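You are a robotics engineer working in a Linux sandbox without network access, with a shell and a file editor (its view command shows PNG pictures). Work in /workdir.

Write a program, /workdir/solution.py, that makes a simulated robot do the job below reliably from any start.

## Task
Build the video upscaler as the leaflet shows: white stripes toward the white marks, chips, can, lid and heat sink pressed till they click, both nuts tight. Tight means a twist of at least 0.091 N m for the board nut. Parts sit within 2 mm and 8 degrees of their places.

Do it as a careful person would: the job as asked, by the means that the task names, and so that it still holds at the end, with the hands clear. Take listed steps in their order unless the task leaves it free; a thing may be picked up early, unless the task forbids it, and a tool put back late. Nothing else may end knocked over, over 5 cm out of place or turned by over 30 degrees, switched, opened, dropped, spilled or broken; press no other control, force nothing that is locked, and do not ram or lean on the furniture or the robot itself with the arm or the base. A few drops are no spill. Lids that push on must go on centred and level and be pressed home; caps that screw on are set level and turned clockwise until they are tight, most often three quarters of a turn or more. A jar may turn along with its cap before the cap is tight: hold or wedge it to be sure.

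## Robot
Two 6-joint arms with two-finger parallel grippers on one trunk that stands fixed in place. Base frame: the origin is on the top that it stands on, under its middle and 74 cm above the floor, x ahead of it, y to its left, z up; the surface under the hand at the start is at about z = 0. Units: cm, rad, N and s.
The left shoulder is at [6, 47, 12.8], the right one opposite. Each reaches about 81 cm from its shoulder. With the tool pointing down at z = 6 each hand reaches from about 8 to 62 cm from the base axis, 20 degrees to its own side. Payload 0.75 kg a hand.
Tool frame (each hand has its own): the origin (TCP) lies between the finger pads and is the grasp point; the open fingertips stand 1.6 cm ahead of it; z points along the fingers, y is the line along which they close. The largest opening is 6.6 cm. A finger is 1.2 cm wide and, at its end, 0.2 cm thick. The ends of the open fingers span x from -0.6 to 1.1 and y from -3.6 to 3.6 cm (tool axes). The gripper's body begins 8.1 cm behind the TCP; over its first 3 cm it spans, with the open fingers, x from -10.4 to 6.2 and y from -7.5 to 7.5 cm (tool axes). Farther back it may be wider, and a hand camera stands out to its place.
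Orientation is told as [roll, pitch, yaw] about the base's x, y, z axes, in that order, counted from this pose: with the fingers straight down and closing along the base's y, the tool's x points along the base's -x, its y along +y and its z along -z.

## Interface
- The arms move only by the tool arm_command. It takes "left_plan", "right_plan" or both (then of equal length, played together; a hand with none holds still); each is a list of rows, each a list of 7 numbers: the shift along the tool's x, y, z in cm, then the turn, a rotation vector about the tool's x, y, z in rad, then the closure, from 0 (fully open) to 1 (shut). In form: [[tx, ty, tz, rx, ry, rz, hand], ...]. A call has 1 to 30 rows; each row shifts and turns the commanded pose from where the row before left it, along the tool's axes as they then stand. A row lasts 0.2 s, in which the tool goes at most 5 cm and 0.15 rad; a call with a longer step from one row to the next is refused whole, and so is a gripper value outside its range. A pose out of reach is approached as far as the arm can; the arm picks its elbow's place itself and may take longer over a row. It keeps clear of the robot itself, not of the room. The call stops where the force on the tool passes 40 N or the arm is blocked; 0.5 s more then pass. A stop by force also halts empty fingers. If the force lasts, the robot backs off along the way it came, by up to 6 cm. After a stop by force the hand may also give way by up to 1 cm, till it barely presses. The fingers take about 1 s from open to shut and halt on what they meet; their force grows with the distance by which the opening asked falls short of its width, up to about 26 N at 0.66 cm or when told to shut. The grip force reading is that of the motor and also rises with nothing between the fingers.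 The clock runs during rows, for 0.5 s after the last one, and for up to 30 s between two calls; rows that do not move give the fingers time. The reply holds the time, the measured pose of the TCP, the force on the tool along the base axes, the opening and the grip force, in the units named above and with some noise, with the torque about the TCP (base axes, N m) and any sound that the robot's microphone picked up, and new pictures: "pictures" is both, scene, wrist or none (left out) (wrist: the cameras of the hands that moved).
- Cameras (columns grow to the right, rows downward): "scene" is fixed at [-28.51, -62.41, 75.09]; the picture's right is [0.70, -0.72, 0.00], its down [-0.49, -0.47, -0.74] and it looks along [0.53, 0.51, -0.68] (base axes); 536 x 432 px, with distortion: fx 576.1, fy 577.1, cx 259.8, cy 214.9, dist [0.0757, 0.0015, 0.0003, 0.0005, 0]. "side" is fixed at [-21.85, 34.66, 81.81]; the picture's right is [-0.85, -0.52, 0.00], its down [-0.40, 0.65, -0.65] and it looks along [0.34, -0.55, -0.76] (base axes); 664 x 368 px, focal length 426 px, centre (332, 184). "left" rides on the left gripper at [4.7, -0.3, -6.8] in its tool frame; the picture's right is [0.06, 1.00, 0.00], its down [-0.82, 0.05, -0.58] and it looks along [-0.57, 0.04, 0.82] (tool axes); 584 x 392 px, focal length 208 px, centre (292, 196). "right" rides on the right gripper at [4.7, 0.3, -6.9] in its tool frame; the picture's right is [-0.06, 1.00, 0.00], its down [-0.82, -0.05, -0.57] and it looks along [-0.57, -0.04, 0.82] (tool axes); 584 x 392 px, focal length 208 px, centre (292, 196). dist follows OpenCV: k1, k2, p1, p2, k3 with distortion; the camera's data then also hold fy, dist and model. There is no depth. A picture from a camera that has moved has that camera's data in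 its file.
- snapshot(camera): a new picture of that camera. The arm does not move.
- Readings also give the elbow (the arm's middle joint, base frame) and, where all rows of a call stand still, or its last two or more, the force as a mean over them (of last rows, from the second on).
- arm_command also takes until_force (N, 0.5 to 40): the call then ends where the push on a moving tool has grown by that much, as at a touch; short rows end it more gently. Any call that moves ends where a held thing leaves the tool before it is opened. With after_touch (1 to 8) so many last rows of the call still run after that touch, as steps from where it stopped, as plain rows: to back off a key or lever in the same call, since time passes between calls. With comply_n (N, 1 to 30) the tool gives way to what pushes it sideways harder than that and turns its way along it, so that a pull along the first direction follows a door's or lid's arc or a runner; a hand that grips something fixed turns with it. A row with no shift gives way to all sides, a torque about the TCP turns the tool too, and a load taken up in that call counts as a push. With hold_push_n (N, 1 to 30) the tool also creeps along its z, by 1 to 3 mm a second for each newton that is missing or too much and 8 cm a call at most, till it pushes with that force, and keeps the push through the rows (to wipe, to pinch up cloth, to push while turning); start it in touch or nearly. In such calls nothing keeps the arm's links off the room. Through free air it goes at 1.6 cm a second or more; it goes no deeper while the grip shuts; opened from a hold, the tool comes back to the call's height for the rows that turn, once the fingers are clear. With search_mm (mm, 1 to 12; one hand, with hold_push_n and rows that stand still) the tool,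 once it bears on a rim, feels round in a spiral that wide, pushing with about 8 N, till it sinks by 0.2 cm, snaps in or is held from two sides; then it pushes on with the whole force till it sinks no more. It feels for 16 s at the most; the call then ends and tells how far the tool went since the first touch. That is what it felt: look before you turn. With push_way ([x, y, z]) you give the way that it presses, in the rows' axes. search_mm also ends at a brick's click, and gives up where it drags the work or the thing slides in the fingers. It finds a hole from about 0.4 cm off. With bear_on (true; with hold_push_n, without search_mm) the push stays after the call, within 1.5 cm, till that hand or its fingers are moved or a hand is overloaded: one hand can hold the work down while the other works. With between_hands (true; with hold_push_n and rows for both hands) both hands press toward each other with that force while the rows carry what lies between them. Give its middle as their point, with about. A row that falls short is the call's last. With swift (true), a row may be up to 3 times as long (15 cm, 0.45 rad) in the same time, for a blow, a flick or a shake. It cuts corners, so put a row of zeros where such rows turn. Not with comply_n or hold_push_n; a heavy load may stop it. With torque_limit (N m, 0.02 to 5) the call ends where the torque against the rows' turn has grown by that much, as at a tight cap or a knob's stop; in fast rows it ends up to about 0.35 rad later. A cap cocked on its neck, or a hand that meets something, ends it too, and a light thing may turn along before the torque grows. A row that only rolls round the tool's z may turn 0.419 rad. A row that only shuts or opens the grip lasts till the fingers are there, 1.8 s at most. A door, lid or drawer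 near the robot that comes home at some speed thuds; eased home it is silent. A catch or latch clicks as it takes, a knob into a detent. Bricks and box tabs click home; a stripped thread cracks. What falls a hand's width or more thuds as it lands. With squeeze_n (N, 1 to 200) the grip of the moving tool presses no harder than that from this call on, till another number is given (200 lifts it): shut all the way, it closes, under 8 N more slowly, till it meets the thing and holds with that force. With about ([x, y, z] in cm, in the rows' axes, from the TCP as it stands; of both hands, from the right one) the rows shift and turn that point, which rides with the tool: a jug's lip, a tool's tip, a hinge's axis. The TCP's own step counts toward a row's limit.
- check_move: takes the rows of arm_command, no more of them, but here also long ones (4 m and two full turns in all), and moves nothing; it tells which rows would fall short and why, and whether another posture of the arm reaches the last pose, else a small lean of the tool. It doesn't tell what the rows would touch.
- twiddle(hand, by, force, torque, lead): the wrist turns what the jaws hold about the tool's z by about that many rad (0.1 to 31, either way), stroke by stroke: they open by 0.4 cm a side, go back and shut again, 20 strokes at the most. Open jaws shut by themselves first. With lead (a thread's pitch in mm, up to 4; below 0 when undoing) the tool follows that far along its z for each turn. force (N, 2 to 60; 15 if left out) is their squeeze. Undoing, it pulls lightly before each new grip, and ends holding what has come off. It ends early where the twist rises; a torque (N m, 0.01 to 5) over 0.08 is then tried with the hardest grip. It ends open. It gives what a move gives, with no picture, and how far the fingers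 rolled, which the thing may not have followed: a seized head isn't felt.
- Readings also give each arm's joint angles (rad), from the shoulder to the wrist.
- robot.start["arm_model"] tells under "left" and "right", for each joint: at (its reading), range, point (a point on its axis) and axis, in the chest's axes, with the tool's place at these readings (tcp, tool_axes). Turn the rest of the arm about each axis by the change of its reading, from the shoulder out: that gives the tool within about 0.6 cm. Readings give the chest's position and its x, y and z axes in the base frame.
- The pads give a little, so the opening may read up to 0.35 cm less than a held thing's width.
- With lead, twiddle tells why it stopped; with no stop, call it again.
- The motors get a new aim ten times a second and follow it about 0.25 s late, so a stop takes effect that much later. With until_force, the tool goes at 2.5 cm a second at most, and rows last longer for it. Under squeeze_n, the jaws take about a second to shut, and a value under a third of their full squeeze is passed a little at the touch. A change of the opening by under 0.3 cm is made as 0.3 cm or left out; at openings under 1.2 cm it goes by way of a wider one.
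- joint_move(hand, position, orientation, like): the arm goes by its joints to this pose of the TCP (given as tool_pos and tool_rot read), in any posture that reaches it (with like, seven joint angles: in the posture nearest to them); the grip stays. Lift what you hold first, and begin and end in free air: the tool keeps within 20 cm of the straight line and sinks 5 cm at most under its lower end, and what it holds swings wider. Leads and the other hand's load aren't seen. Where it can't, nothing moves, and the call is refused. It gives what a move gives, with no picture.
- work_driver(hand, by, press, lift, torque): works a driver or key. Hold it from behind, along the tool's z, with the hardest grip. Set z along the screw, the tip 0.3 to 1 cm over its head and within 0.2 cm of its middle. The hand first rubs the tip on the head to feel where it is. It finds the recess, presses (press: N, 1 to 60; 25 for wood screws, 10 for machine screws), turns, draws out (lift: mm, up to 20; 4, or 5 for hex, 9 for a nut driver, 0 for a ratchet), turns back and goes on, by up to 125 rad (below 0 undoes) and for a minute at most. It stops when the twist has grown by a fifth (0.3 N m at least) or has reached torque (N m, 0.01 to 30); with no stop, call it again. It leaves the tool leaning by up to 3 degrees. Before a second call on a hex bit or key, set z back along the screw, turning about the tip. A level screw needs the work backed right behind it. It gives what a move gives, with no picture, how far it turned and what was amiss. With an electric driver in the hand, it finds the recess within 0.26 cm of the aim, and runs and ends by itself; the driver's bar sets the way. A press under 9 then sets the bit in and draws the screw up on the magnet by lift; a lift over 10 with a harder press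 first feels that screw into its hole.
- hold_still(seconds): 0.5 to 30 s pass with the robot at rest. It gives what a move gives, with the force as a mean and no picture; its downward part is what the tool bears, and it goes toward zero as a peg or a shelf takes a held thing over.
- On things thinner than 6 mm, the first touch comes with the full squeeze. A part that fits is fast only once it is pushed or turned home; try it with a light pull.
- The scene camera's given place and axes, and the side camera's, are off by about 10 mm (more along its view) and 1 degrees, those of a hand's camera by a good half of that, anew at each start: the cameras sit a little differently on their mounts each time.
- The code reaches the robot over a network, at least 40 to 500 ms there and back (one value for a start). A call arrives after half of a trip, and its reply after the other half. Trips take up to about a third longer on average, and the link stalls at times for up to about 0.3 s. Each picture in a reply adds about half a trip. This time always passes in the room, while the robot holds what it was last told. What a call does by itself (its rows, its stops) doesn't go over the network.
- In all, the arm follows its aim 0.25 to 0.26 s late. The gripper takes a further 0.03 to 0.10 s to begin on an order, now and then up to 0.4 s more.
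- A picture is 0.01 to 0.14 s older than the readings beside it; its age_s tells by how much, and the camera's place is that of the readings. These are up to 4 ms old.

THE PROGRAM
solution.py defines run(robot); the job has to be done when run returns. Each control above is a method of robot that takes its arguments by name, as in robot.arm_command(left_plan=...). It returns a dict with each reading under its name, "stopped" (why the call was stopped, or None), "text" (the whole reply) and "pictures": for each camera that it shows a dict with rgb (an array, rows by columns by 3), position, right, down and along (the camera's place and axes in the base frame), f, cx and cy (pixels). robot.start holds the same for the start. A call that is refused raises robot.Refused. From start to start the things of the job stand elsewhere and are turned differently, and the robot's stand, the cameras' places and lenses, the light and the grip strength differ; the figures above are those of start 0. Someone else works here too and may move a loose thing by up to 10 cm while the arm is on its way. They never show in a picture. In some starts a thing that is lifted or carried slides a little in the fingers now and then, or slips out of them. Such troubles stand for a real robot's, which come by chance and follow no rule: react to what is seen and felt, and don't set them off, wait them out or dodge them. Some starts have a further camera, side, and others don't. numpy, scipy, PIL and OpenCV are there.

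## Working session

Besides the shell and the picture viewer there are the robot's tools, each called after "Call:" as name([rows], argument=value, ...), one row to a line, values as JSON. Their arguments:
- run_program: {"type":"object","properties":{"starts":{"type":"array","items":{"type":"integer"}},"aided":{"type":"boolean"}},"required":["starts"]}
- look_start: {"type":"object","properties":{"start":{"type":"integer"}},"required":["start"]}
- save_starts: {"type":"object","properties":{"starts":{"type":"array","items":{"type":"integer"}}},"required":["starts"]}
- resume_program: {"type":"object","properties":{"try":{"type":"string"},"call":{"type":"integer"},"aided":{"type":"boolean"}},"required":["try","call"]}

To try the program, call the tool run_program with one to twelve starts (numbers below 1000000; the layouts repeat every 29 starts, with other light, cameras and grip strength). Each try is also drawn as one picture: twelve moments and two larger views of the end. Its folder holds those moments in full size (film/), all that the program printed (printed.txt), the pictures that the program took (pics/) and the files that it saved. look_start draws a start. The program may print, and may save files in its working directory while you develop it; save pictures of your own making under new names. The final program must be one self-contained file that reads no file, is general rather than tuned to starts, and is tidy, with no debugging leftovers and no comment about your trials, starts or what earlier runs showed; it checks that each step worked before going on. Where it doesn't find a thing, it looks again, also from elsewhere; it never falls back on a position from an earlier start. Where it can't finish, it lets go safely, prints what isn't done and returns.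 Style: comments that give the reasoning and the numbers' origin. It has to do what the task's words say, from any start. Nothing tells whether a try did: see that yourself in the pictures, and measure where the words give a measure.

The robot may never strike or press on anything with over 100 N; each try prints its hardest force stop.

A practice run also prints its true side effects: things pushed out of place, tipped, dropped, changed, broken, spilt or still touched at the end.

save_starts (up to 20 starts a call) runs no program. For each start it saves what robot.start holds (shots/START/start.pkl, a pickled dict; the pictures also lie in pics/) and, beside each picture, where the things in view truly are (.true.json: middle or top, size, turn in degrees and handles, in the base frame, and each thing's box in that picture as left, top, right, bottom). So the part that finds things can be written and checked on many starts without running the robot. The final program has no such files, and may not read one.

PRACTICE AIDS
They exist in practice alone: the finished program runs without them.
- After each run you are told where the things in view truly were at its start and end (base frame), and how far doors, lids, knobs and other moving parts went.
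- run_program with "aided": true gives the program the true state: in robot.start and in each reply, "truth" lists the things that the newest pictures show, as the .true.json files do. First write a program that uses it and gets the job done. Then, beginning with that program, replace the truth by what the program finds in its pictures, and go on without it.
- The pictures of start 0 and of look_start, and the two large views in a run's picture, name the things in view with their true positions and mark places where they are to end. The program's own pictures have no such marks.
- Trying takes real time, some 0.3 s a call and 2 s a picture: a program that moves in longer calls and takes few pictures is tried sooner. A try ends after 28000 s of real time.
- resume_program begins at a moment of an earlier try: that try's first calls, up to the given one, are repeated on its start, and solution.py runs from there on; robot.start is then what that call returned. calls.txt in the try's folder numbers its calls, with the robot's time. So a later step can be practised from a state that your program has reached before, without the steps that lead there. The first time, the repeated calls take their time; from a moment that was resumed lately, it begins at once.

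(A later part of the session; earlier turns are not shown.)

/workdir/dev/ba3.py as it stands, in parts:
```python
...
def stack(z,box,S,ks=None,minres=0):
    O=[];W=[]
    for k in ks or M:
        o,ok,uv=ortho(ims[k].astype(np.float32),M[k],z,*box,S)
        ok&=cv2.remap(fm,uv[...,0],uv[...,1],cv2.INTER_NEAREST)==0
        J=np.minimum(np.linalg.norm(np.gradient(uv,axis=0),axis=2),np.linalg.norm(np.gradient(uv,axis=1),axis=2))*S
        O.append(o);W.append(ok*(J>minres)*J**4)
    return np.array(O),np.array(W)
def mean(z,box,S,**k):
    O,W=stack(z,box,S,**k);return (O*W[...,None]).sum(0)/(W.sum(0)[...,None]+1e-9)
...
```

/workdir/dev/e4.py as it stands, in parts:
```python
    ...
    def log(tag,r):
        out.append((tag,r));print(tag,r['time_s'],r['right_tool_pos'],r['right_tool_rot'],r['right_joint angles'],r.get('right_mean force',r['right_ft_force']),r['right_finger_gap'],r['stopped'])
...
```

View /tmp/m.png

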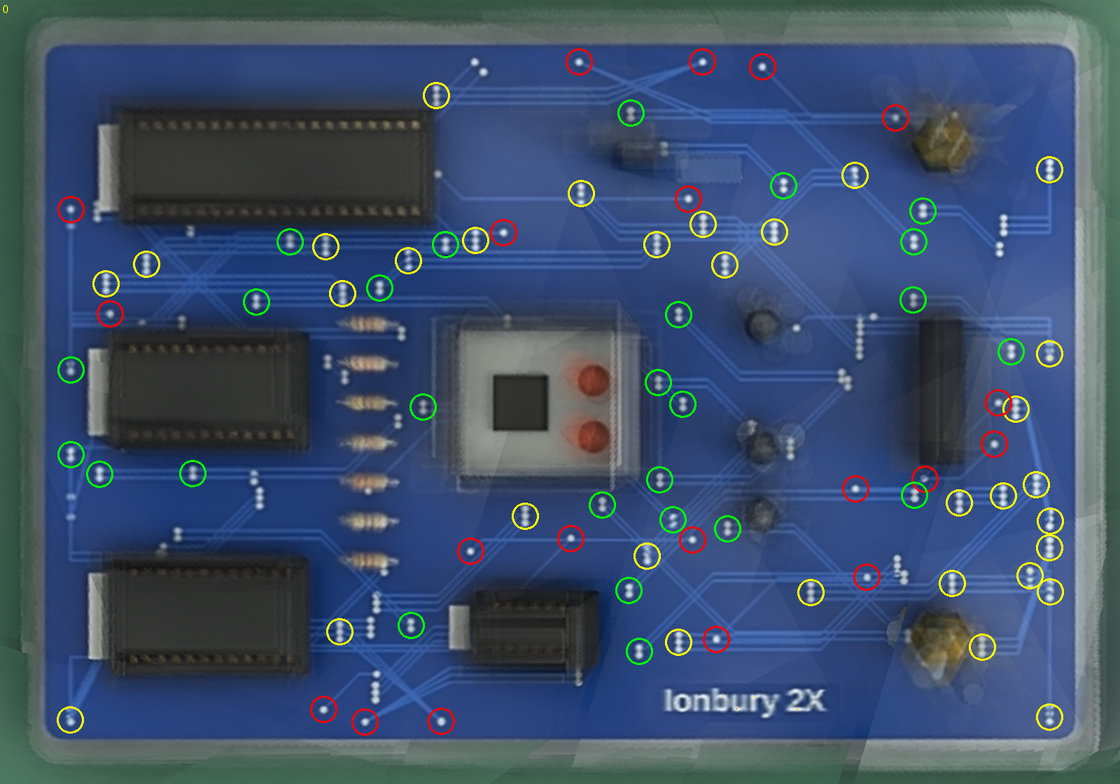

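```bash
cd /workdir; mkdir -p src; cat > /tmp/a.py <<'E'
import numpy as np, textwrap
P=np.load('dev/pads.npy');P=P[(abs(P[:,0])<8.6)|(P[:,1]>3.5)|((P[:,0]<0)&(P[:,1]>-1.5)&(P[:,1]<0))|((P[:,0]<0)&(P[:,1]>3))]
P=P[~((abs(P[:,0]-6.5)<.1)&(abs(P[:,1]+1.55)<.1))]
P=P[np.argsort(P[:,0])]
it=[f"({x:.2f},_{y:.2f},_{int(k)})," for x,y,k in P]
print(len(P));print(textwrap.fill(' '.join(it),100,initial_indent='    ',subsequent_indent='    ').replace('_',' '))
E
python /tmp/a.py; python - <<'E'
import pickle,numpy as np
st=pickle.load(open('/workdir/shots/31/start.pkl','rb'))
print(st['arm_model']['right']); print(st['pictures']['right'].keys())
L=pickle.load(open('/workdir/runs/007_start31/log.pkl','rb'))
print(L[-10][1]['text'])
E
grep -E "^(down|tiny|zero)" runs/007_start31/printed.txt | cut -c1-150 | head -34
```

```text
70
    (-8.74, -1.12, 2), (-8.73, 3.26, 1), (-8.22, -1.47, 2), (-8.10, 1.94, 3), (-8.03, 1.40, 1),
    (-7.39, 2.28, 3), (-6.55, -1.45, 2), (-5.42, 1.61, 2), (-4.82, 2.68, 2), (-4.22, -5.67, 1),
    (-4.18, 2.59, 3), (-3.93, -4.28, 3), (-3.88, 1.76, 3), (-3.48, -5.89, 1), (-3.22, 1.86, 2),
    (-2.71, 2.35, 3), (-2.66, -4.17, 2), (-2.44, -0.27, 2), (-2.21, 5.30, 3), (-2.12, -5.88, 1),
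    (-2.04, 2.63, 2), (-1.60, -2.85, 1), (-1.51, 2.71, 3), (-1.01, 2.85, 1), (-0.62, -2.22, 3),
    (0.20, -2.61, 1), (0.34, 5.89, 1), (0.38, 3.55, 3), (0.76, -2.01, 2), (1.24, -3.55, 2),
    (1.27, 4.98, 2), (1.41, -4.63, 2), (1.56, -2.93, 3), (1.73, 2.64, 3), (1.76, 0.16, 2),
    (1.79, -1.57, 2), (2.02, -2.29, 2), (2.12, 1.38, 2), (2.12, -4.47, 3), (2.19, -0.22, 2),
    (2.29, 3.45, 1), (2.37, -2.64, 1), (2.55, 5.89, 1), (2.56, 2.99, 3), (2.79, -4.42, 1),
    (2.95, 2.27, 3), (2.99, -2.44, 2), (3.61, 5.80, 1), (3.83, 2.85, 3), (4.00, 3.69, 2),
    (4.48, -3.58, 3), (5.27, 3.87, 3), (5.28, -1.73, 1), (5.49, -3.31, 1), (5.99, 4.90, 1),
    (6.31, 1.64, 2), (6.32, 2.68, 2), (6.34, -1.84, 2), (6.48, 3.24, 2), (7.00, -3.42, 3),
    (7.13, -1.98, 3), (7.54, -4.56, 3), (7.76, -0.93, 1), (7.83, -0.19, 1), (7.91, -1.86, 3),
    (8.06, 0.72, 2), (8.14, -0.31, 3), (8.39, -3.29, 3), (8.51, -1.65, 3), (8.75, 3.97, 3),
{'at': [0.30281, -0.15394, 0.0, 1.71461, -0.00087, 1.59471, 0.30055], 'range': [[-3.05433, 3.05433], [-1.81514, 1.22173], [0.0, 0.0], [0.03491, 3.10669], [-3.05433, 3.05433], [-1.8326, 2.19911], [-3.05433, 3.05433]], 'point': [[6.0, -47.0, -4.8], [6.0, -47.0, 0.0], [6.0, -47.0, 0.0], [7.23, -46.62, 30.56], [26.32, -40.65, 30.76], [35.86, -37.67, 30.87], [35.73, -37.72, 20.39]], 'axis': [[0.0, 0.0, 1.0], [-0.2982, 0.9545, 0.0], [0.0, 0.0, 0.0], [-0.2982, 0.9545, 0.0], [0.9545, 0.2982, 0.0101], [-0.2982, 0.9545, -0.0009], [-0.0129, -0.005, -0.9999]], 'slides': [False, False, False, False, False, False, False], 'tcp': [35.61, -37.77, 10.89], 'tool_axes': [[-0.9999, -0.0014, 0.0121], [-0.0014, 1.0, -0.005], [-0.0121, -0.005, -0.9999]]}
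dict_keys(['position', 'right', 'down', 'along', 'f', 'cx', 'cy', 'age_s', 'rgb'])
time_s: 113.2
left_tool_pos: [22.01, 25.2, 19.96]
left_tool_rot: [0.012, 0.01, -1.573]
left_ft_force: [-1.0, 0.2, 0.3]
left_mean force: [0.07, 0.2, 0.09]
left_moment: [-0.02, 0.0, 0.01]
left_finger_gap: 6.6
left_finger_force: 0.2
left_joint angles: [0.949, -0.284, 0.0, 1.967, -0.016, 1.461, -0.621]
left_elbow: [4.41, 49.2, 43.31]
right_tool_pos: [18.87, 0.8, 3.8]
right_tool_rot: [-0.024, -0.04, 1.572]
right_ft_force: [-3.1, -12.3, 26.9]
right_mean force: [-2.36, -10.31, 26.89]
right_moment: [-0.39, 0.08, -0.01]
right_finger_gap: 0.03
right_finger_force: 1.7
right_joint angles: [1.312, 0.555, 0.0, 1.407, -0.014, 1.136, -0.253]
right_elbow: [11.3, -26.79, 35.19]
right joints allow a turn about the tool's z of: [3.316, -2.793]
chest position: [0.01, 0.01, 12.8]
chest axes: [[1.0, 0.0, 0.0002], [0.0, 1.0, 0.0], [-0.0002, 0.0, 1.0]]
stops so far: 1, the hardest at 45 N
zero 19.2 [18.34, 3.76, 9.62] [-0.007, 0.014, 1.567] [1.337, 0.641, 0.0, 1.054, -0.01, 1.459, -0.232] [-1.46, -6.81, -1.38] 2.0 None
zero 20.0 [18.34, 3.77, 9.62] [-0.007, 0.014, 1.567] [1.337, 0.641, 0.0, 1.054, -0.01, 1.459, -0.232] [-1.08, -6.68, -1.02] 2.0 None
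zero 20.9 [18.34, 3.78, 9.62] [-0.007, 0.014, 1.567] [1.337, 0.641, 0.0, 1.052, -0.01, 1.459, -0.232] [-1.4, -6.35, -0.79] 2.0 None
zero 21.7 [18.31, 3.8, 9.62] [-0.007, 0.014, 1.567] [1.337, 0.642, 0.0, 1.052, -0.01, 1.459, -0.23] [-1.49, -5.78, -0.88] 2.0 None
zero 22.6 [18.31, 3.8, 9.62] [-0.007, 0.014, 1.567] [1.337, 0.642, 0.0, 1.052, -0.01, 1.459, -0.23] [-1.25, -5.81, -0.99] 2.0 None
zero 23.4 [18.31, 3.81, 9.62] [-0.007, 0.014, 1.567] [1.337, 0.642, 0.0, 1.052, -0.01, 1.461, -0.23] [-1.05, -5.67, -0.87] 2.0 None
zero 24.2 [18.31, 3.81, 9.62] [-0.007, 0.014, 1.567] [1.337, 0.642, 0.0, 1.051, -0.01, 1.461, -0.23] [-0.81, -4.8, -0.55] 2.0 None
zero 25.1 [18.32, 3.82, 9.62] [-0.007, 0.014, 1.567] [1.337, 0.642, 0.0, 1.051, -0.01, 1.461, -0.23] [-0.43, -4.5, -0.44] 2.0 None
zero 26.0 [18.32, 3.82, 9.62] [-0.007, 0.014, 1.567] [1.337, 0.642, 0.0, 1.051, -0.01, 1.461, -0.23] [-0.77, -4.88, -0.56] 2.0 None
zero 26.8 [18.32, 3.83, 9.62] [-0.007, 0.014, 1.567] [1.337, 0.642, 0.0, 1.051, -0.01, 1.461, -0.23] [-0.72, -4.28, -0.5] 2.0 None
tiny 34.5 [18.31, 3.85, 9.59] [-0.007, 0.014, 1.569] [1.337, 0.644, 0.0, 1.049, -0.01, 1.461, -0.23] [-0.46, -2.64, -0.19] 2.0 None
tiny 35.3 [18.32, 3.84, 9.57] [-0.007, 0.014, 1.569] [1.337, 0.644, 0.0, 1.049, -0.01, 1.461, -0.23] [-0.74, -2.99, 0.0] 2.0 None
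tiny 36.2 [18.32, 3.84, 9.57] [-0.007, 0.014, 1.569] [1.337, 0.644, 0.0, 1.049, -0.01, 1.461, -0.23] [-0.47, -2.67, -0.38] 2.0 None
tiny 37.0 [18.32, 3.84, 9.57] [-0.007, 0.014, 1.569] [1.337, 0.646, 0.0, 1.047, -0.01, 1.461, -0.23] [-0.56, -2.68, 0.11] 2.0 None
tiny 37.9 [18.32, 3.84, 9.56] [-0.007, 0.014, 1.569] [1.337, 0.646, 0.0, 1.047, -0.01, 1.461, -0.23] [-0.6, -2.31, -0.19] 2.0 None
tiny 38.7 [18.32, 3.84, 9.56] [-0.007, 0.014, 1.569] [1.337, 0.646, 0.0, 1.047, -0.01, 1.461, -0.23] [-0.49, -2.44, 0.02] 2.0 None
tiny 39.5 [18.32, 3.84, 9.55] [-0.007, 0.014, 1.569] [1.337, 0.646, 0.0, 1.047, -0.01, 1.461, -0.23] [-0.75, -2.53, -0.45] 2.0 None
tiny 40.4 [18.32, 3.84, 9.55] [-0.007, 0.014, 1.569] [1.337, 0.646, 0.0, 1.047, -0.01, 1.461, -0.23] [-0.46, -2.09, -0.02] 2.0 None
tiny 41.2 [18.32, 3.84, 9.54] [-0.007, 0.014, 1.569] [1.337, 0.646, 0.0, 1.047, -0.01, 1.461, -0.23] [-0.56, -2.1, 0.17] 2.0 None
tiny 42.1 [18.32, 3.85, 9.54] [-0.007, 0.014, 1.569] [1.337, 0.646, 0.0, 1.047, -0.01, 1.463, -0.23] [-0.27, -1.85, -0.02] 2.0 None
down 42.9 [18.32, 3.85, 9.53] [-0.007, 0.014, 1.569] [1.337, 0.646, 0.0, 1.047, -0.01, 1.463, -0.23] [-0.5, -1.8, -0.5] 2.0 None
down 43.8 [18.32, 3.92, 9.54] [-0.007, 0.012, 1.569] [1.337, 0.646, 0.0, 1.047, -0.01, 1.459, -0.23] [-0.7, 0.1, 0.1] 2.0 None
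down 44.6 [18.32, 3.92, 9.52] [-0.007, 0.012, 1.569] [1.337, 0.646, 0.0, 1.047, -0.01, 1.459, -0.23] [0.4, 0.4, 1.4] 2.0 None
down 45.5 [18.33, 3.96, 9.5] [-0.009, 0.011, 1.569] [1.337, 0.646, 0.0, 1.047, -0.01, 1.457, -0.23] [-0.2, -1.0, 1.7] 2.0 None
down 46.3 [18.34, 4.04, 9.45] [-0.009, 0.007, 1.567] [1.337, 0.648, 0.0, 1.049, -0.01, 1.452, -0.23] [0.5, 0.2, 1.7] 2.0 None
down 47.2 [18.35, 4.04, 9.41] [-0.009, 0.007, 1.567] [1.337, 0.648, 0.0, 1.051, -0.01, 1.45, -0.23] [0.7, 2.3, 1.9] 2.0 None
down 48.0 [18.37, 4.02, 9.33] [-0.009, 0.007, 1.567] [1.337, 0.648, 0.0, 1.052, -0.01, 1.447, -0.23] [1.3, 0.7, 1.6] 2.0 None
down 48.9 [18.37, 4.02, 9.27] [-0.009, 0.005, 1.567] [1.337, 0.648, 0.0, 1.054, -0.01, 1.445, -0.23] [0.3, 0.4, 1.7] 2.0 None
down 49.7 [18.36, 3.99, 9.07] [-0.009, 0.007, 1.567] [1.337, 0.648, 0.0, 1.059, -0.01, 1.44, -0.23] [0.7, 0.5, 2.1] 2.0 None
down 50.6 [18.33, 3.97, 8.96] [-0.009, 0.007, 1.567] [1.337, 0.648, 0.0, 1.065, -0.01, 1.436, -0.23] [0.6, 1.3, 2.0] 2.0 None
down 51.4 [18.33, 3.96, 8.93] [-0.009, 0.007, 1.567] [1.337, 0.648, 0.0, 1.065, -0.01, 1.435, -0.23] [0.2, 1.8, 1.8] 2.0 None
down 52.2 [18.36, 3.99, 8.83] [-0.009, 0.009, 1.567] [1.337, 0.649, 0.0, 1.065, -0.01, 1.433, -0.23] [-0.7, 0.1, 1.8] 2.0 None
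zero 104.3 [18.72, 0.23, 6.24] [-0.014, -0.001, 1.571] [1.312, 0.531, 0.0, 1.36, -0.014, 1.246, -0.255] [-0.51, -1.64, -0.16] 0.0 None
zero 107.6 [18.77, 0.47, 4.46] [-0.017, -0.017, 1.571] [1.312, 0.55, 0.0, 1.389, -0.014, 1.182, -0.253] [0.15, 0.44, 1.97] 0.0 None
```

```bash
cd /workdir; cat > src/a_geo.py <<'E'
import cv2
import numpy as np
from scipy.optimize import least_squares
from scipy.spatial.transform import Rotation

# ------------------------------------------------------------------------------------ geometry
# A pose is a 4 x 4 matrix; a twist is (shift in cm, rotation vector in rad).


def pose(place=(0, 0, 0), turn=(0, 0, 0)):
    m = np.eye(4)
    m[:3, :3] = cv2.Rodrigues(np.array(turn, float))[0]
    m[:3, 3] = place
    return m


def from_twist(v):
    return pose(v[:3], v[3:6])


def to_twist(m):
    return np.r_[m[:3, 3], Rotation.from_matrix(m[:3, :3]).as_rotvec()]


def inverse(m):
    out = np.eye(4)
    out[:3, :3] = m[:3, :3].T
    out[:3, 3] = -m[:3, :3].T @ m[:3, 3]
    return out


def carry(m, points):
    return np.asarray(points, float) @ m[:3, :3].T + m[:3, 3]


def level(x, y, z, yaw=0.0):
    return pose((x, y, z), (0, 0, yaw))


def yaw_of(m):
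    return np.arctan2(m[1, 0], m[0, 0])


def shifted(m, by):
    """The pose moved along the base axes."""
    return pose(by) @ m


def gap_between(target, now):
    """The twist, along the base axes, that takes one pose to another."""
    turn = Rotation.from_matrix(target[:3, :3] @ now[:3, :3].T).as_rotvec()
    return np.r_[target[:3, 3] - now[:3, 3], turn]


DOWN = pose(turn=(0, np.pi, 0))  # the tool's axes at roll = pitch = yaw = 0


def read_pose(reply, side):
    m = pose(reply[side + "_tool_pos"])
    m[:3, :3] = Rotation.from_euler("xyz", reply[side + "_tool_rot"]).as_matrix() @ DOWN[:3, :3]
    return m


class Chain:
    """Kinematics of one arm, from the robot's own model of it."""

    JOINTS = [0, 1, 3, 4, 5, 6]  # the third of the seven readings is a dummy

    def __init__(self, start, side):
        model, chest = start["arm_model"][side], np.array(start["chest position"])
        self.at = np.array(model["at"])[self.JOINTS]
        self.limits = np.array(model["range"])[self.JOINTS]
        self.points = np.array(model["point"])[self.JOINTS] + chest
        axes = np.array(model["axis"])[self.JOINTS]
        self.axes = axes / np.linalg.norm(axes, axis=1, keepdims=True)
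        self.tool = pose(model["tcp"] + chest)
        self.tool[:3, :3] = Rotation.from_matrix(np.transpose(model["tool_axes"])).as_matrix()

    def links(self, q):
        out = [np.eye(4)]
        for axis, point, angle in zip(self.axes, self.points, q - self.at):
            step = pose(turn=axis * angle)
            step[:3, 3] = point - step[:3, :3] @ point
            out.append(out[-1] @ step)
        return out

    def forward(self, q):
        return self.links(q)[-1] @ self.tool

    def jacobian(self, q):
        links = self.links(q)
        tcp = (links[-1] @ self.tool)[:3, 3]
        axes = np.array([m[:3, :3] @ a for m, a in zip(links, self.axes)])
        points = np.array([carry(m, p) for m, p in zip(links, self.points)])
        return np.r_[np.cross(axes, tcp - points).T, axes.T]

    def solve(self, target, q):
        """The joint angles near q that give the pose, or None where it is out of reach."""
        q = np.array(q, float)
        for _ in range(40):
            step = np.linalg.solve(self.jacobian(q), gap_between(target, self.forward(q)))
            size = np.abs(step).max()
            if size < 1e-6:
                return q
            q += step * min(1.0, 0.3 / size)
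        return None


E
cat > src/b_see.py <<'E'
# -------------------------------------------------------------------------------------- seeing
FOCAL, CENTRE = 207.8, np.array([291.5, 195.5])  # the hand camera, in OpenCV's pixel counting


def project(to_camera, points):
    p = carry(to_camera, points)
    return CENTRE + FOCAL * p[..., :2] / np.maximum(p[..., 2:], 0.5)


def sample(image, pixels):
    pixels = pixels.astype(np.float32)
    return cv2.remap(image, pixels[..., 0], pixels[..., 1], cv2.INTER_CUBIC,
                     borderMode=cv2.BORDER_REPLICATE)


def inside(image, pixels, margin=2):
    size = np.array(image.shape[1::-1])
    return np.all((pixels >= margin) & (pixels < size - 1 - margin), axis=-1)


def peak_offset(a, b, c):
    """Where the parabola through three equally spaced values has its top."""
    return 0.5 * (a - c) / np.minimum(a - 2 * b + c, -1e-9)


def fit_pose(camera, guess, prior, spread, points, pixels, normals, scale):
    """The pose that puts each model point on its line (pixel, normal) in the picture.

    The fit is robust beyond `scale` px, and is held to the pose `prior` by `spread`, one
    standard deviation for each part of the twist. Returns it with the misses in px.
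    """
    view = inverse(camera)

    def misses(v):
        return np.sum((project(view @ prior @ from_twist(v), points) - pixels) * normals, axis=1)

    v = to_twist(inverse(prior) @ guess)
    for _ in range(6):
        miss = misses(v)
        jac = np.array([(misses(v + d) - miss) / 1e-5 for d in np.eye(6) * 1e-5]).T
        weight = 1 / (scale ** 2 + miss ** 2)
        hold = 1 / np.square(spread)
        v = v - np.linalg.solve((jac.T * weight) @ jac + np.diag(hold),
                                (jac.T * weight) @ miss + hold * v)
    return prior @ from_twist(v), misses(v)


def outline(corners, z, step=0.1, trim=0.1):
    """Points along a polygon that runs anticlockwise, each with its outward normal (n x 6)."""
    rows = []
    for a, b in zip(corners, np.roll(corners, -1, axis=0)):
        length = np.linalg.norm(np.subtract(b, a))
        along = np.subtract(b, a) / length
        count = max(1, int((length - 2 * trim) / step) + 1)
        for s in (np.arange(count) - (count - 1) / 2) * step + length / 2:
            rows.append([*(a + s * along), z, along[1], -along[0], 0])
    return np.array(rows)


def box(x0, x1, y0, y1):
    return np.array([(x0, y0), (x1, y0), (x1, y1), (x0, y1)], float)


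def find_edges(channel, to_camera, edges, reach):
    """For each model edge, the steepest outward fall of the channel within `reach` px.

    Returns the pixels, the edges' normals in the picture and the slopes found.
    """
    at = project(to_camera, edges[:, :3])
    outward = project(to_camera, edges[:, :3] + 0.01 * edges[:, 3:6]) - at
    along = project(to_camera, edges[:, :3] + 0.01 * np.cross([0, 0, 1], edges[:, 3:6])) - at
    along /= np.linalg.norm(along, axis=1, keepdims=True) + 1e-12
    normal = along[:, ::-1] * [1, -1]
    normal *= np.sign(np.sum(normal * outward, axis=1, keepdims=True))
    steps = np.arange(-reach - 1, reach + 1.01, 0.5)
    line = at[:, None] + steps[:, None] * normal[:, None]
    profile = sum(sample(channel, line + k * along[:, None]) for k in (-1, 0, 1)) / 3
    fall = profile[:, :-2] - profile[:, 2:]
    rows, best = np.arange(len(at)), fall[:, 1:-1].argmax(axis=1) + 1
    a, b, c = (fall[rows, best + k] for k in (-1, 0, 1))
    good = (b >= a) & (b >= c) & inside(channel, at)
    shift = steps[best + 1] + 0.5 * np.clip(peak_offset(a, b, c), -1, 1)
    return at + shift[:, None] * normal, normal, b * good


# The board's frame: origin at the middle of the printed board's top, x away from the white marks.
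BOARD_TOP = 1.4  # cm above the bench
BOARD_EDGE = box(-9.2, 9.2, -6.2, 6.2)
# What covers the blue print: three chip sockets, the can's socket, the fence and the header.
BOARD_COVERED = [box(-8.2, -2.3, 3.0, 5.0), box(-8.4, -4.5, -1.0, 1.0), box(-8.4, -4.5, -5.0, -3.0),
                 box(-1.9, 0.7, -4.9, -3.5), box(-1.9, 1.5, -1.6, 1.2), box(6.4, 7.2, -1.3, 1.3)]
# The print's free-standing solder pads: x, y and the number of dots, which stand in a row along y.
PADS = np.array([
    (-8.74, -1.12, 2), (-8.73, 3.26, 1), (-8.22, -1.47, 2), (-8.10, 1.94, 3), (-8.03, 1.40, 1),
    (-7.39, 2.28, 3), (-6.55, -1.45, 2), (-5.42, 1.61, 2), (-4.82, 2.68, 2), (-4.22, -5.67, 1),
    (-4.18, 2.59, 3), (-3.93, -4.28, 3), (-3.88, 1.76, 3), (-3.48, -5.89, 1), (-3.22, 1.86, 2),
    (-2.71, 2.35, 3), (-2.66, -4.17, 2), (-2.44, -0.27, 2), (-2.21, 5.30, 3), (-2.12, -5.88, 1),
    (-2.04, 2.63, 2), (-1.60, -2.85, 1), (-1.51, 2.71, 3), (-1.01, 2.85, 1), (-0.62, -2.22, 3),
    (0.20, -2.61, 1), (0.34, 5.89, 1), (0.38, 3.55, 3), (0.76, -2.01, 2), (1.24, -3.55, 2),
    (1.27, 4.98, 2), (1.41, -4.63, 2), (1.56, -2.93, 3), (1.73, 2.64, 3), (1.76, 0.16, 2),
    (1.79, -1.57, 2), (2.02, -2.29, 2), (2.12, 1.38, 2), (2.12, -4.47, 3), (2.19, -0.22, 2),
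    (2.29, 3.45, 1), (2.37, -2.64, 1), (2.55, 5.89, 1), (2.56, 2.99, 3), (2.79, -4.42, 1),
    (2.95, 2.27, 3), (2.99, -2.44, 2), (3.61, 5.80, 1), (3.83, 2.85, 3), (4.00, 3.69, 2),
    (4.48, -3.58, 3), (5.27, 3.87, 3), (5.28, -1.73, 1), (5.49, -3.31, 1), (5.99, 4.90, 1),
    (6.31, 1.64, 2), (6.32, 2.68, 2), (6.34, -1.84, 2), (6.48, 3.24, 2), (7.00, -3.42, 3),
    (7.13, -1.98, 3), (7.54, -4.56, 3), (7.76, -0.93, 1), (7.83, -0.19, 1), (7.91, -1.86, 3),
    (8.06, 0.72, 2), (8.14, -0.31, 3), (8.39, -3.29, 3), (8.51, -1.65, 3), (8.75, 3.97, 3)])
PAD_POINTS = PADS * [1, 1, 0]
DOT_PITCH, DOT_SIGMA = 0.125, 0.035  # cm; a dot of 0.14 cm is taken as a Gaussian


def blueness(rgb):
    r, g, b = np.moveaxis(rgb.astype(np.float32), -1, 0)
    return (b - np.maximum(r, g)) / (b + 20)


def find_pads(red, to_camera, reach):
    """Matches a drawing of each pad within `reach` px. Returns the pads found and their pixels."""
    at = project(to_camera, PAD_POINTS)
    slope = np.stack([project(to_camera, PAD_POINTS + d) - at for d in np.eye(3)[:2] * 0.01], -1)
    slope /= 0.01
    found, pixels = [], []
    for k in np.flatnonzero(inside(red, at, reach + 14)):
        count, jac = int(PADS[k, 2]), slope[k]
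        blur = DOT_SIGMA ** 2 * jac @ jac.T + 0.7 ** 2 * np.eye(2)
        dots = np.outer((np.arange(count) - (count - 1) / 2) * DOT_PITCH, jac[:, 1])
        w, h = np.minimum(12, np.ceil(np.abs(dots[0]) + 3 * np.sqrt(np.diag(blur)))).astype(int)
        u, v = np.round(at[k]).astype(int)
        grid = np.stack(np.meshgrid(np.arange(u - w, u + w + 1), np.arange(v - h, v + h + 1)), -1)
        d = grid[:, :, None] - at[k] - dots
        drawing = np.exp(-0.5 * np.sum(d @ np.linalg.inv(blur) * d, axis=-1)).sum(axis=-1)
        window = red[v - h - reach:v + h + reach + 1, u - w - reach:u + w + reach + 1]
        score = cv2.matchTemplate(window, drawing.astype(np.float32), cv2.TM_CCOEFF_NORMED)
        j, i = np.unravel_index(score.argmax(), score.shape)
        if score[j, i] > 0.75 and 0 < min(i, j) and max(i, j) < 2 * reach:
            fine = [peak_offset(*score[j, i - 1:i + 2]), peak_offset(*score[j - 1:j + 2, i])]
            found.append(k)
            pixels.append(at[k] + [i - reach, j - reach] + fine)
    return np.array(found, int), np.reshape(pixels, (-1, 2))


def fit_board(rgb, camera, guess, spread, reaches=(5, 2)):
    """The board's pose from its pads, with the pads that agree on it and their pixels."""
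    red, board = rgb[..., 0].astype(np.float32), guess
    for reach in reaches:
        found, pixels = find_pads(red, inverse(camera) @ board, reach)
        if len(found) < 6:
            return guess, found, pixels
        lines = (np.repeat(PAD_POINTS[found], 2, axis=0), np.repeat(pixels, 2, axis=0),
                 np.tile(np.eye(2), (len(found), 1)))
        for scale in (reach / 2, 0.2):
            board, miss = fit_pose(camera, board, guess, spread, *lines, scale)
    good = np.linalg.norm(miss.reshape(-1, 2), axis=1) < 0.6
    return board, found[good], pixels[good]


def bench_grid(middle, half, z, step):
    """Points of a level square, as rows along y by columns along x."""
    ticks = np.arange(-half, half + step / 2, step)
    x, y = np.meshgrid(middle[0] + ticks, middle[1] + ticks)
    return np.stack([x, y, np.full_like(x, z)], axis=-1)


def draw(shapes, half, step, yaw):
    """A top view of filled polygons (corners, value), turned by yaw, on a grid as bench_grid's."""
    n = int(round(half / step))
    image = np.zeros((2 * n + 1, 2 * n + 1), np.float32)
    turn = level(0, 0, 0, yaw)[:2, :2]
    for corners, value in shapes:
        fixed = np.round((corners @ turn.T / step + n) * 16).astype(np.int32)
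        cv2.fillConvexPoly(image, fixed, float(value), shift=4)
    return image


def search_board(rgb, camera, middle, half):
    """The board's pose with no guess but a patch of bench; the camera may be some degrees off."""
    blue, step = blueness(rgb), 0.25
    grid = bench_grid(middle, half + 13, BOARD_TOP, step)
    pixels = project(inverse(camera), grid)
    top = (sample(blue, pixels) > 0.12) * inside(blue, pixels).astype(np.float32)
    # Blue counts for the board where its print is, and against it on the rim and the sockets.
    shapes = [(box(-10.7, 10.7, -7.7, 7.7), -1), (BOARD_EDGE, 1)]
    shapes += [(corners, -1) for corners in BOARD_COVERED]
    tries = []
    for yaw in np.radians(np.arange(0, 360, 4)):
        score = cv2.matchTemplate(top, draw(shapes, 13, step, yaw), cv2.TM_CCORR)
        j, i = np.unravel_index(score.argmax(), score.shape)
        tries.append((score[j, i], level(*grid[j + 52, i + 52], yaw)))
    rough = max(tries, key=lambda t: t[0])[1]
    edges, spread = outline(BOARD_EDGE, 0, 0.4, 0.6), [2, 2, 1.5, 0.1, 0.1, 0.2]
    fits = []
    for guess in (rough, rough @ level(0, 0, 0, np.pi)):  # only the pads tell the ends apart
        board = guess
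        for reach in (12, 6, 3):
            pixels, normals, fall = find_edges(blue, inverse(camera) @ board, edges, reach)
            good = fall > 0.03
            board, _ = fit_pose(camera, board, guess, spread, edges[good, :3], pixels[good],
                                normals[good], reach / 4)
        fits.append(fit_board(rgb, camera, board, spread, (4, 3, 2)))
    return max(fits, key=lambda fit: len(fit[1]))


E
cat > /tmp/a.py <<'E'
exec(open('src/a_geo.py').read());exec(open('src/b_see.py').read())
import pickle,time,sys
np.set_printoptions(precision=3,suppress=True,linewidth=160)
X0=from_twist([4.651,0.264,-6.868,-0.468,-0.498,1.576])
R=[[] for _ in PADS]
for f,rng in (('004_start3',range(24)),('005_start31',range(55,103,2))):
    L=pickle.load(open(f'runs/{f}/log.pkl','rb'))
    for k in rng:
        r=L[k][2];im=r['pictures']['right']['rgb'];cam=read_pose(r,'right')@X0;t=time.time()
        B,ix,px=search_board(im,cam,(16,4),12)
        e=project(inverse(cam)@B,PAD_POINTS[ix])-px
        print(f[:3],k,np.round(r['right_tool_pos']),len(ix),to_twist(B),e.std().round(3) if len(ix) else '',round(time.time()-t,2))
E
python /tmp/a.py
```

```text
004 0 [ 15. -25.  15.] 5 [16.77   2.569  2.09   0.03  -0.043  1.688] 2.065 0.23
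004 1 [ 15. -25.   8.] 4 [16.575  2.352  2.003  0.043  0.013 -1.459] 1.368 0.19
004 2 [ 22. -21.   6.] 7 [16.789  2.582  1.621  0.034  0.008 -1.455] 0.182 0.2
004 3 [ 17. -19.   5.] 11 [16.986  2.962  1.684  0.045  0.005 -1.481] 0.153 0.2
004 4 [  8. -19.   5.] 4 [16.561  3.835  1.852  0.028 -0.008 -1.474] 1.764 0.18
004 5 [  9. -25.   5.] 2 [16.226  2.366  2.142  0.03   0.022 -1.456] 0.663 0.16
004 6 [ 15. -26.   5.] 1 [16.483  2.327  1.986  0.02  -0.042  1.681] 0.267 0.16
004 7 [ 22. -27.   6.] 2 [16.688  1.332  1.928  0.042  0.008 -1.471] 0.732 0.17
004 8 [ 13. -31.   6.] 0 [16.162  2.117  2.187  0.049  0.017 -1.447]  0.16
004 9 [19.  2. 14.] 58 [18.16   3.058  1.163  0.028  0.017 -1.461] 0.161 0.23
004 10 [19.  2.  8.] 51 [18.1    2.876  1.164  0.033  0.01  -1.461] 0.104 0.24
004 11 [15. -4.  5.] 43 [17.662  3.016  1.353  0.03   0.015 -1.46 ] 0.126 0.24
004 12 [23. -4.  6.] 40 [17.772  2.589  1.208  0.032  0.011 -1.461] 0.156 0.24
004 13 [23.  2.  6.] 50 [18.088  2.605  1.118  0.032  0.011 -1.462] 0.129 0.22
004 14 [17.  1.  5.] 51 [15.516  2.789  1.148  0.029  0.014 -1.554] 0.133 0.22
004 15 [15.  7.  6.] 5 [15.435  9.158  1.244  0.02   0.027 -1.568] 2.339 0.18
004 16 [19.  7.  6.] 3 [15.237  8.044  1.57  -0.043 -0.108  1.568] 1.736 0.18
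004 17 [23.  7.  6.] 1 [15.485 10.364  0.938 -0.004  0.02  -1.571] 1.622 0.18
004 18 [19.  2.  7.] 50 [16.157  2.676  1.096  0.017  0.002 -1.567] 0.098 0.3
004 19 [19. -2.  5.] 43 [15.922  2.675  1.139  0.019 -0.    -1.568] 0.116 0.21
004 20 [19.  6.  6.] 50 [16.354  2.715  1.086  0.017 -0.001 -1.568] 0.132 0.21
004 21 [27. -6. 17.] 0 [28.895 -8.108  0.458  0.061  0.021 -0.06 ]  0.17
004 22 [27.  4. 18.] 0 [27.767 12.052  1.409  0.028 -0.005 -0.543]  0.16
004 23 [27. -6. 10.] 1 [27.464 -7.945  1.982  0.005 -0.017 -0.576] 1.201 0.18
005 55 [18. -1. 16.] 46 [17.927 -0.576  0.575 -0.049  0.007 -1.322] 0.094 0.24
005 57 [21.  7.  7.] 22 [18.143 -0.181  0.969 -0.049  0.006 -1.322] 0.073 0.19
005 59 [16.  2.  5.] 45 [18.275 -0.313  0.617 -0.05   0.003 -1.327] 0.069 0.2
005 61 [21. -4.  6.] 48 [18.228 -0.192  0.535 -0.048  0.009 -1.33 ] 0.112 0.3
005 63 [21.  1. 12.] 53 [18.907 -0.174  0.742 -0.051  0.01  -1.323] 0.065 0.24
005 65 [18.  6.  5.] 38 [19.13  -0.054  0.815 -0.052  0.006 -1.325] 0.085 0.21
005 67 [23.  1.  7.] 38 [19.041  0.045  0.815 -0.05   0.012 -1.326] 0.079 0.2
005 69 [18. -5.  6.] 50 [19.208 -0.116  0.412 -0.052  0.008 -1.331] 0.08 0.21
005 71 [24.  5.  7.] 45 [19.78  -0.422  0.98  -0.049  0.014 -1.325] 0.088 0.2
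005 73 [19. -0.  5.] 54 [19.917 -0.553  0.644 -0.049  0.011 -1.326] 0.09 0.21
005 75 [24. -7.  6.] 2 [19.236 -0.398  1.284  0.004  0.002  1.823] 1.085 0.17
005 77 [18.  1. 11.] 46 [17.549 -1.176  0.626 -0.048  0.004 -1.324] 0.06 0.2
005 79 [18.  5.  5.] 32 [17.707 -1.016  0.803 -0.046  0.002 -1.325] 0.096 0.19
005 81 [23.  0.  6.] 48 [17.626 -0.906  0.746 -0.046  0.007 -1.327] 0.086 0.22
005 83 [18. -6.  6.] 50 [17.825 -1.085  0.398 -0.047  0.003 -1.33 ] 0.077 0.21
005 85 [23.  4.  6.] 30 [17.796 -1.802  0.856 -0.044  0.007 -1.324] 0.074 0.21
005 87 [18. -0.  5.] 45 [17.943 -1.958  0.611 -0.044  0.004 -1.328] 0.09 0.22
005 89 [23. -6.  6.] 49 [17.926 -1.793  0.542 -0.043  0.009 -1.33 ] 0.098 0.23
005 91 [19. -1. 11.] 53 [18.058 -0.428  0.594 -0.049  0.006 -1.325] 0.085 0.24
005 93 [21.  2.  6.] 1 [16.333  6.772  1.182 -0.03   0.004 -1.319] 0.36 0.18
005 95 [16. -3.  5.] 38 [18.249  0.239  0.851 -0.052  0.015 -1.321] 0.112 0.21
005 97 [22. -8.  6.] 24 [17.991  0.611  1.138 -0.043  0.032 -1.314] 0.098 0.2
005 99 [23. -7. 11.] 28 [20.202 -0.189  0.753 -0.038  0.003 -1.345] 0.068 0.19
005 101 [23. -1.  6.] 33 [19.697  0.161  0.89  -0.043  0.002 -1.343] 0.091 0.19
```

```bash
cd /workdir; cat > src/c_arm.py <<'E'
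# -------------------------------------------------------------------------------------- moving
OPENING = 6.6  # cm, the fingers wide open
TIP = 1.6  # cm from the TCP to the fingertips
MOUNT = from_twist([4.651, 0.264, -6.868, -0.468, -0.498, 1.576])  # the camera, as drawn
# How far each joint's aim must lead it, either way, before friction lets it follow (rad).
STICK = np.array([0.003, 0.014, 0.005, 0.010, 0.004, 0.004])


class Trouble(Exception):
    """A step did not work."""


class Arm:
    """One arm. Poses given to it are true ones: it allows for the joints' offsets."""

    def __init__(self, robot, side):
        self.robot, self.side = robot, side
        self.chain = Chain(robot.start, side)
        self.offsets, self.mount = np.zeros(6), MOUNT
        self.closure = 0.0
        self.slack = np.zeros(6)  # where each joint stands in its band of friction
        self.sounds = []
        self.take(robot.start)
        self.aim = self.chain.forward(self.q)

    def take(self, reply):
        """Notes a reply's readings. The pose is told more finely than the joint angles."""
        self.reply = reply
        coarse = np.array(reply[self.side + "_joint angles"])[Chain.JOINTS]
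        fine = self.chain.solve(read_pose(reply, self.side), coarse)
        self.q = coarse if fine is None else fine
        self.gap = reply[self.side + "_finger_gap"]
        self.force = np.array(reply.get(self.side + "_mean force", reply[self.side + "_ft_force"]))
        return reply

    @property
    def tool(self):
        return self.chain.forward(self.q + self.offsets)

    @property
    def camera(self):
        return self.tool @ self.mount

    def joints_for(self, target):
        q = self.chain.solve(target, self.q + self.offsets)
        if q is None:
            raise Trouble("a pose is out of reach")
        return q - self.offsets

    def rows_to(self, aim, pace):
        """Equal rows from the present aim to another, each at most `pace` cm and 0.14 rad."""
        turn = to_twist(inverse(self.aim) @ aim)[3:]
        shift = aim[:3, 3] - self.aim[:3, 3]
        n = int(max(np.linalg.norm(shift) / pace, np.linalg.norm(turn) / 0.14)) + 1
        axes = [(self.aim @ pose(turn=turn * k / n))[:3, :3] for k in range(n)]
        return [[*(a.T @ shift / n), *(turn / n), self.closure] for a in axes]

    def play(self, rows, **options):
        for k in range(0, len(rows), 30):
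            plan = [[float(v) for v in row] for row in rows[k:k + 30]]
            self.take(self.robot.arm_command(**{self.side + "_plan": plan}, **options))
            if self.reply["stopped"]:
                self.aim = self.chain.forward(self.q)
                return False
            for row in plan:
                self.aim = self.aim @ from_twist(row)
        return True

    def rest(self, rows=1):
        return [[0, 0, 0, 0, 0, 0, self.closure]] * rows

    def aim_joints(self, q_aim, pace, rest=0):
        before, old = self.q, self.chain.solve(self.aim, self.q)
        done = self.play(self.rows_to(self.chain.forward(q_aim), pace) + self.rest(rest))
        self.slack = np.clip(self.slack + (q_aim - old) - (self.q - before), -STICK, STICK)
        return done

    def travel(self, target, pace=4.0, rest=0):
        return self.aim_joints(self.joints_for(target), pace, rest)

    def jump(self, target):
        q = self.joints_for(target)
        aim = self.chain.forward(q)
        rot = Rotation.from_matrix(aim[:3, :3] @ DOWN[:3, :3]).as_euler("xyz")
        self.take(self.robot.joint_move(hand=self.side, position=aim[:3, 3].tolist(),
                                        orientation=rot.tolist(), like=np.insert(q, 2, 0).tolist()))
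        self.aim = aim

    def nudge(self, target, pace=1.0):
        """One step of closing in: each joint gets its error plus what takes up its friction."""
        error = self.joints_for(target) - self.q
        lead = np.clip(error / 0.0006, -1, 1) * STICK - self.slack
        return self.aim_joints(self.chain.solve(self.aim, self.q) + error + lead, pace)

    def grip(self, gap):
        self.closure = float(np.clip(1 - gap / OPENING, 0, 1))
        self.play(self.rest(1))

    def picture(self):
        return self.take(self.robot.snapshot(camera=self.side))["pictures"][self.side]["rgb"]


def hand_at(x, y, z, yaw, lean=0.0):
    """The tool with its fingertips' middle at a point, leaning away from its camera's side."""
    return level(x, y, z, yaw) @ DOWN @ pose(turn=(0, -lean, 0)) @ pose((0, 0, -TIP))


def calibrate(arm, views, board):
    """Fits the joints' offsets, the camera's mount and the board's place to pads seen.

    Each view is (joint readings, pads, their pixels). Returns the board and the rms miss in px.
    """
    def unpack(x):
        return x[:6], MOUNT @ from_twist(x[6:12]), level(x[12], x[13], BOARD_TOP, x[14])

    def misses(x):
        offsets, mount, place = unpack(x)
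        out = [project(inverse(arm.chain.forward(q + offsets) @ mount) @ place, PAD_POINTS[pads])
               - pixels for q, pads, pixels in views]
        return np.r_[np.concatenate(out).ravel(), x[:12] / spread]

    spread = np.array([0.003] + [0.05] * 5 + [1.0] * 3 + [0.05] * 3)
    x = np.r_[arm.offsets, to_twist(inverse(MOUNT) @ arm.mount), board[:2, 3], yaw_of(board)]
    fit = least_squares(misses, x, x_scale="jac")
    arm.offsets, arm.mount, board = unpack(fit.x)
    return board, np.sqrt(np.mean(fit.fun[:-12] ** 2))


E
cat > dev/t1.py <<'E'
import pickle
np.set_printoptions(precision=3,suppress=True,linewidth=160)
def survey(robot):
    arm=Arm(robot,'right');left=Arm(robot,'left')
    if left.tool[1,3]<30:
        left.travel(shifted(left.tool,(-4,0,8)));left.travel(hand_at(30,42,26,0))
    arm.travel(hand_at(18,-25,18,np.pi/2))
    arm.jump(hand_at(17,-1,13,np.pi/2))
    print('jump',arm.reply['time_s'],gap_between(arm.aim,arm.tool))
    arm.play(arm.rest(1))
    im=arm.picture();B,ix,px=search_board(im,arm.camera,(16,4),12)
    views=[(arm.q,ix,px)];print(len(ix),to_twist(B));ims=[im]
    for dx,dy,z,dyaw,lean in [(0,0,7,0,0),(-2,-4,6,.5,.25),(4,-4,7,-.5,-.25),(4,-8,12,0,.35),(-2,-9,6,-.3,0),(3,-1,9,.7,-.3)]:
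        y=min(B[1,3],4)
        arm.travel(hand_at(max(B[0,3],16)+dx,y+dy,z,np.pi/2+dyaw,lean),rest=1)
        im=arm.picture();ims.append(im)
        B2,ix,px=fit_board(im,arm.camera,B,[1,1,1,.05,.05,.05])
        n0=len(ix)
        if n0<20: B2,ix,px=search_board(im,arm.camera,B[:2,3],3)
        if len(ix)>=15: views.append((arm.q,ix,px))
        B,rms=calibrate(arm,views,B)
        print(n0,len(ix),round(rms,2),arm.offsets,to_twist(inverse(MOUNT)@arm.mount),to_twist(B))
    return arm,left,B,views,ims
E
cat > dev/e5.py <<'E'
def run(robot):
    arm,left,B,views,ims=survey(robot);out=[]
    print([ (t['name'],t) for t in robot.start['truth'] if 'upsc' in t['name']])
    for p in [(18,2,5),(18.1,2.1,5),(17.9,2.1,4.7),(18,2,4.4),(18,2,4.1),(18,2.05,4.1),(18,2.0,4.3),(15,-20,5),(15.1,-20,4),(15,-20.1,3.7),(15,-20.1,3.5)]:
        G=hand_at(*p,np.pi/2)
        if np.linalg.norm(gap_between(G,arm.tool)[:3])>3:
            arm.travel(shifted(G,(0,0,4)));arm.travel(shifted(G,(0,0,1.5)))
        s=''
        for i in range(8):
            q0=arm.q;a0=arm.chain.solve(arm.aim,arm.q);arm.nudge(G);e=gap_between(G,arm.tool)
            out.append((p,arm.joints_for(G),q0,a0,arm.q,arm.chain.solve(arm.aim,arm.q),arm.force,arm.reply['time_s']))
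            s+=' (%d %d %d)'%tuple(np.round(e[:3]*100))
        print(p,s,np.round(e[3:]*1000))
    pickle.dump((out,views,ims),open('log.pkl','wb'))
E
cat > mk.sh <<'E'
cat src/a_geo.py src/b_see.py src/c_arm.py "$@" > solution.py
E
sh mk.sh dev/t1.py dev/e5.py
```

```text
(no output)
```

Call:
run_program(starts=[3,0], aided=true)

```text
start 3: the program crashed; ended at 6 s after 4 calls; force stops 0; side effects: none; picture: runs/008_start3/film.png
truly, at the start (base frame, cm): upscaler board middle [18.8, 2.0, 1.7], turned -87.0 degrees; output board middle [12.8, -31.6, 1.1], turned -89.0 degrees; long scaler chip middle [21.6, -20.2, 1.2], turned -89.0 degrees; frame store chip middle [17.0, -19.3, 1.2], turned -89.0 degrees; frame store chip middle [12.4, -19.4, 1.2], turned -89.0 degrees; clock can middle [8.0, -19.2, 1.3], turned -89.0 degrees; shield lid middle [8.9, -25.2, 0.8], turned -89.0 degrees; heat sink middle [14.5, -25.1, 1.5], turned -89.0 degrees; board nut middle [21.9, -27.2, 1.0], turned -89.0 degrees; board nut middle [22.0, -32.4, 1.0], turned -89.0 degrees; chip tray middle [15.1, -25.3, 0.7], turned -89.0 degrees; leaflet middle [41.7, -1.9, 13.3], turned -91.0 degrees
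truly, at the end (base frame, cm): upscaler board middle [18.8, 2.0, 1.7], turned -87.0 degrees; output board middle [12.8, -31.6, 1.1], turned -89.0 degrees; long scaler chip middle [21.6, -20.2, 1.2], turned -89.0 degrees; frame store chip middle [17.0, -19.3, 1.2], turned -89.0 degrees; frame store chip middle [12.4, -19.4, 1.2], turned -89.0 degrees; clock can middle [8.0, -19.2, 1.3], turned -89.0 degrees; shield lid middle [8.9, -25.2, 0.8], turned -89.0 degrees; heat sink middle [14.5, -25.1, 1.5], turned -89.0 degrees; board nut middle [21.9, -27.2, 1.0], turned -89.0 degrees; board nut middle [22.0, -32.4, 1.0], turned -89.0 degrees; leaflet middle [41.7, -1.9, 13.3], turned -91.0 degrees; chip tray middle [15.1, -25.3, 0.7], turned -89.0 degrees
jump 4.7 [ 0.01   0.45   0.71   0.019 -0.002 -0.003]
Traceback (most recent call last):
  File "solution.py", line 463, in run
    arm,left,B,views,ims=survey(robot);out=[]
                         ~~~~~~^^^^^^^
  File "solution.py", line 449, in survey
    im=arm.picture();B,ix,px=search_board(im,arm.camera,(16,4),12)
  File "solution.py", line 410, in picture
    return self.take(self.robot.snapshot(camera=self.side))["pictures"][self.side]["rgb"]
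           ~~~~~~~~~^^^^^^^^^^^^^^^^^^^^^^^^^^^^^^^^^^^^^^^
  File "solution.py", line 339, in take
    coarse = np.array(reply[self.side + "_joint angles"])[Chain.JOINTS]
                      ~~~~~^^^^^^^^^^^^^^^^^^^^^^^^^^^^^
KeyError: 'right_joint angles'

start 0: the program crashed; ended at 0 s after 0 calls; force stops 0; side effects: none; picture: runs/008_start0/film.png
truly, at the start (base frame, cm): upscaler board middle [17.9, 5.4, 1.7], turned -117.0 degrees; output board middle [7.8, -30.8, 1.1], turned -103.0 degrees; long scaler chip middle [19.2, -22.0, 1.2], turned -103.0 degrees; frame store chip middle [15.0, -20.0, 1.2], turned -103.0 degrees; frame store chip middle [10.5, -18.9, 1.2], turned -103.0 degrees; clock can middle [6.3, -17.7, 1.3], turned -103.0 degrees; shield lid middle [5.6, -23.7, 0.8], turned -103.0 degrees; heat sink middle [11.1, -25.0, 1.5], turned -103.0 degrees; board nut middle [17.8, -28.9, 1.0], turned -103.0 degrees; board nut middle [16.6, -33.9, 1.0], turned -103.0 degrees; leaflet middle [40.8, -3.0, 13.3], turned -91.0 degrees; chip tray middle [11.6, -25.4, 0.7], turned -103.0 degrees
truly, at the end (base frame, cm): upscaler board middle [17.9, 5.4, 1.7], turned -117.0 degrees; output board middle [7.8, -30.8, 1.1], turned -103.0 degrees; long scaler chip middle [19.2, -22.0, 1.2], turned -103.0 degrees; frame store chip middle [15.0, -20.0, 1.2], turned -103.0 degrees; frame store chip middle [10.5, -18.9, 1.2], turned -103.0 degrees; clock can middle [6.3, -17.7, 1.3], turned -103.0 degrees; shield lid middle [5.6, -23.7, 0.8], turned -103.0 degrees; heat sink middle [11.1, -25.0, 1.5], turned -103.0 degrees; board nut middle [17.8, -28.9, 1.0], turned -103.0 degrees; board nut middle [16.6, -33.9, 1.0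], turned -103.0 degrees; leaflet middle [40.8, -3.0, 13.3], turned -91.0 degrees; chip tray middle [11.6, -25.4, 0.7], turned -103.0 degrees
Traceback (most recent call last):
  File "solution.py", line 463, in run
    arm,left,B,views,ims=survey(robot);out=[]
                         ~~~~~~^^^^^^^
  File "solution.py", line 444, in survey
    left.travel(shifted(left.tool,(-4,0,8)));left.travel(hand_at(30,42,26,0))
    ~~~~~~~~~~~^^^^^^^^^^^^^^^^^^^^^^^^^^^^^
  File "solution.py", line 389, in travel
    return self.aim_joints(self.joints_for(target), pace, rest)
                           ~~~~~~~~~~~~~~~^^^^^^^^
  File "solution.py", line 357, in joints_for
    raise Trouble("a pose is out of reach")
<run_path>.Trouble: a pose is out of reach
```

```bash
cd /workdir; python - <<'E'
import re
s=open('src/c_arm.py').read()
s=s.replace('''return self.take(self.robot.snapshot(camera=self.side))["pictures"][self.side]["rgb"]''','''self.play(self.rest(1), pictures="wrist")
        return self.reply["pictures"][self.side]["rgb"]''')
open('src/c_arm.py','w').write(s)
s=open('dev/t1.py').read()
s=s.replace("left.travel(shifted(left.tool,(-4,0,8)));left.travel(hand_at(30,42,26,0))","left.aim_joints(left.q+[0,-.3,.2,0,0,0],4);left.travel(hand_at(26,42,26,0))")
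s=s.replace("    arm.play(arm.rest(1))\n","").replace(",rest=1)",")")
open('dev/t1.py','w').write(s)
E
sh mk.sh dev/t1.py dev/e5.py
```

```text
(no output)
```

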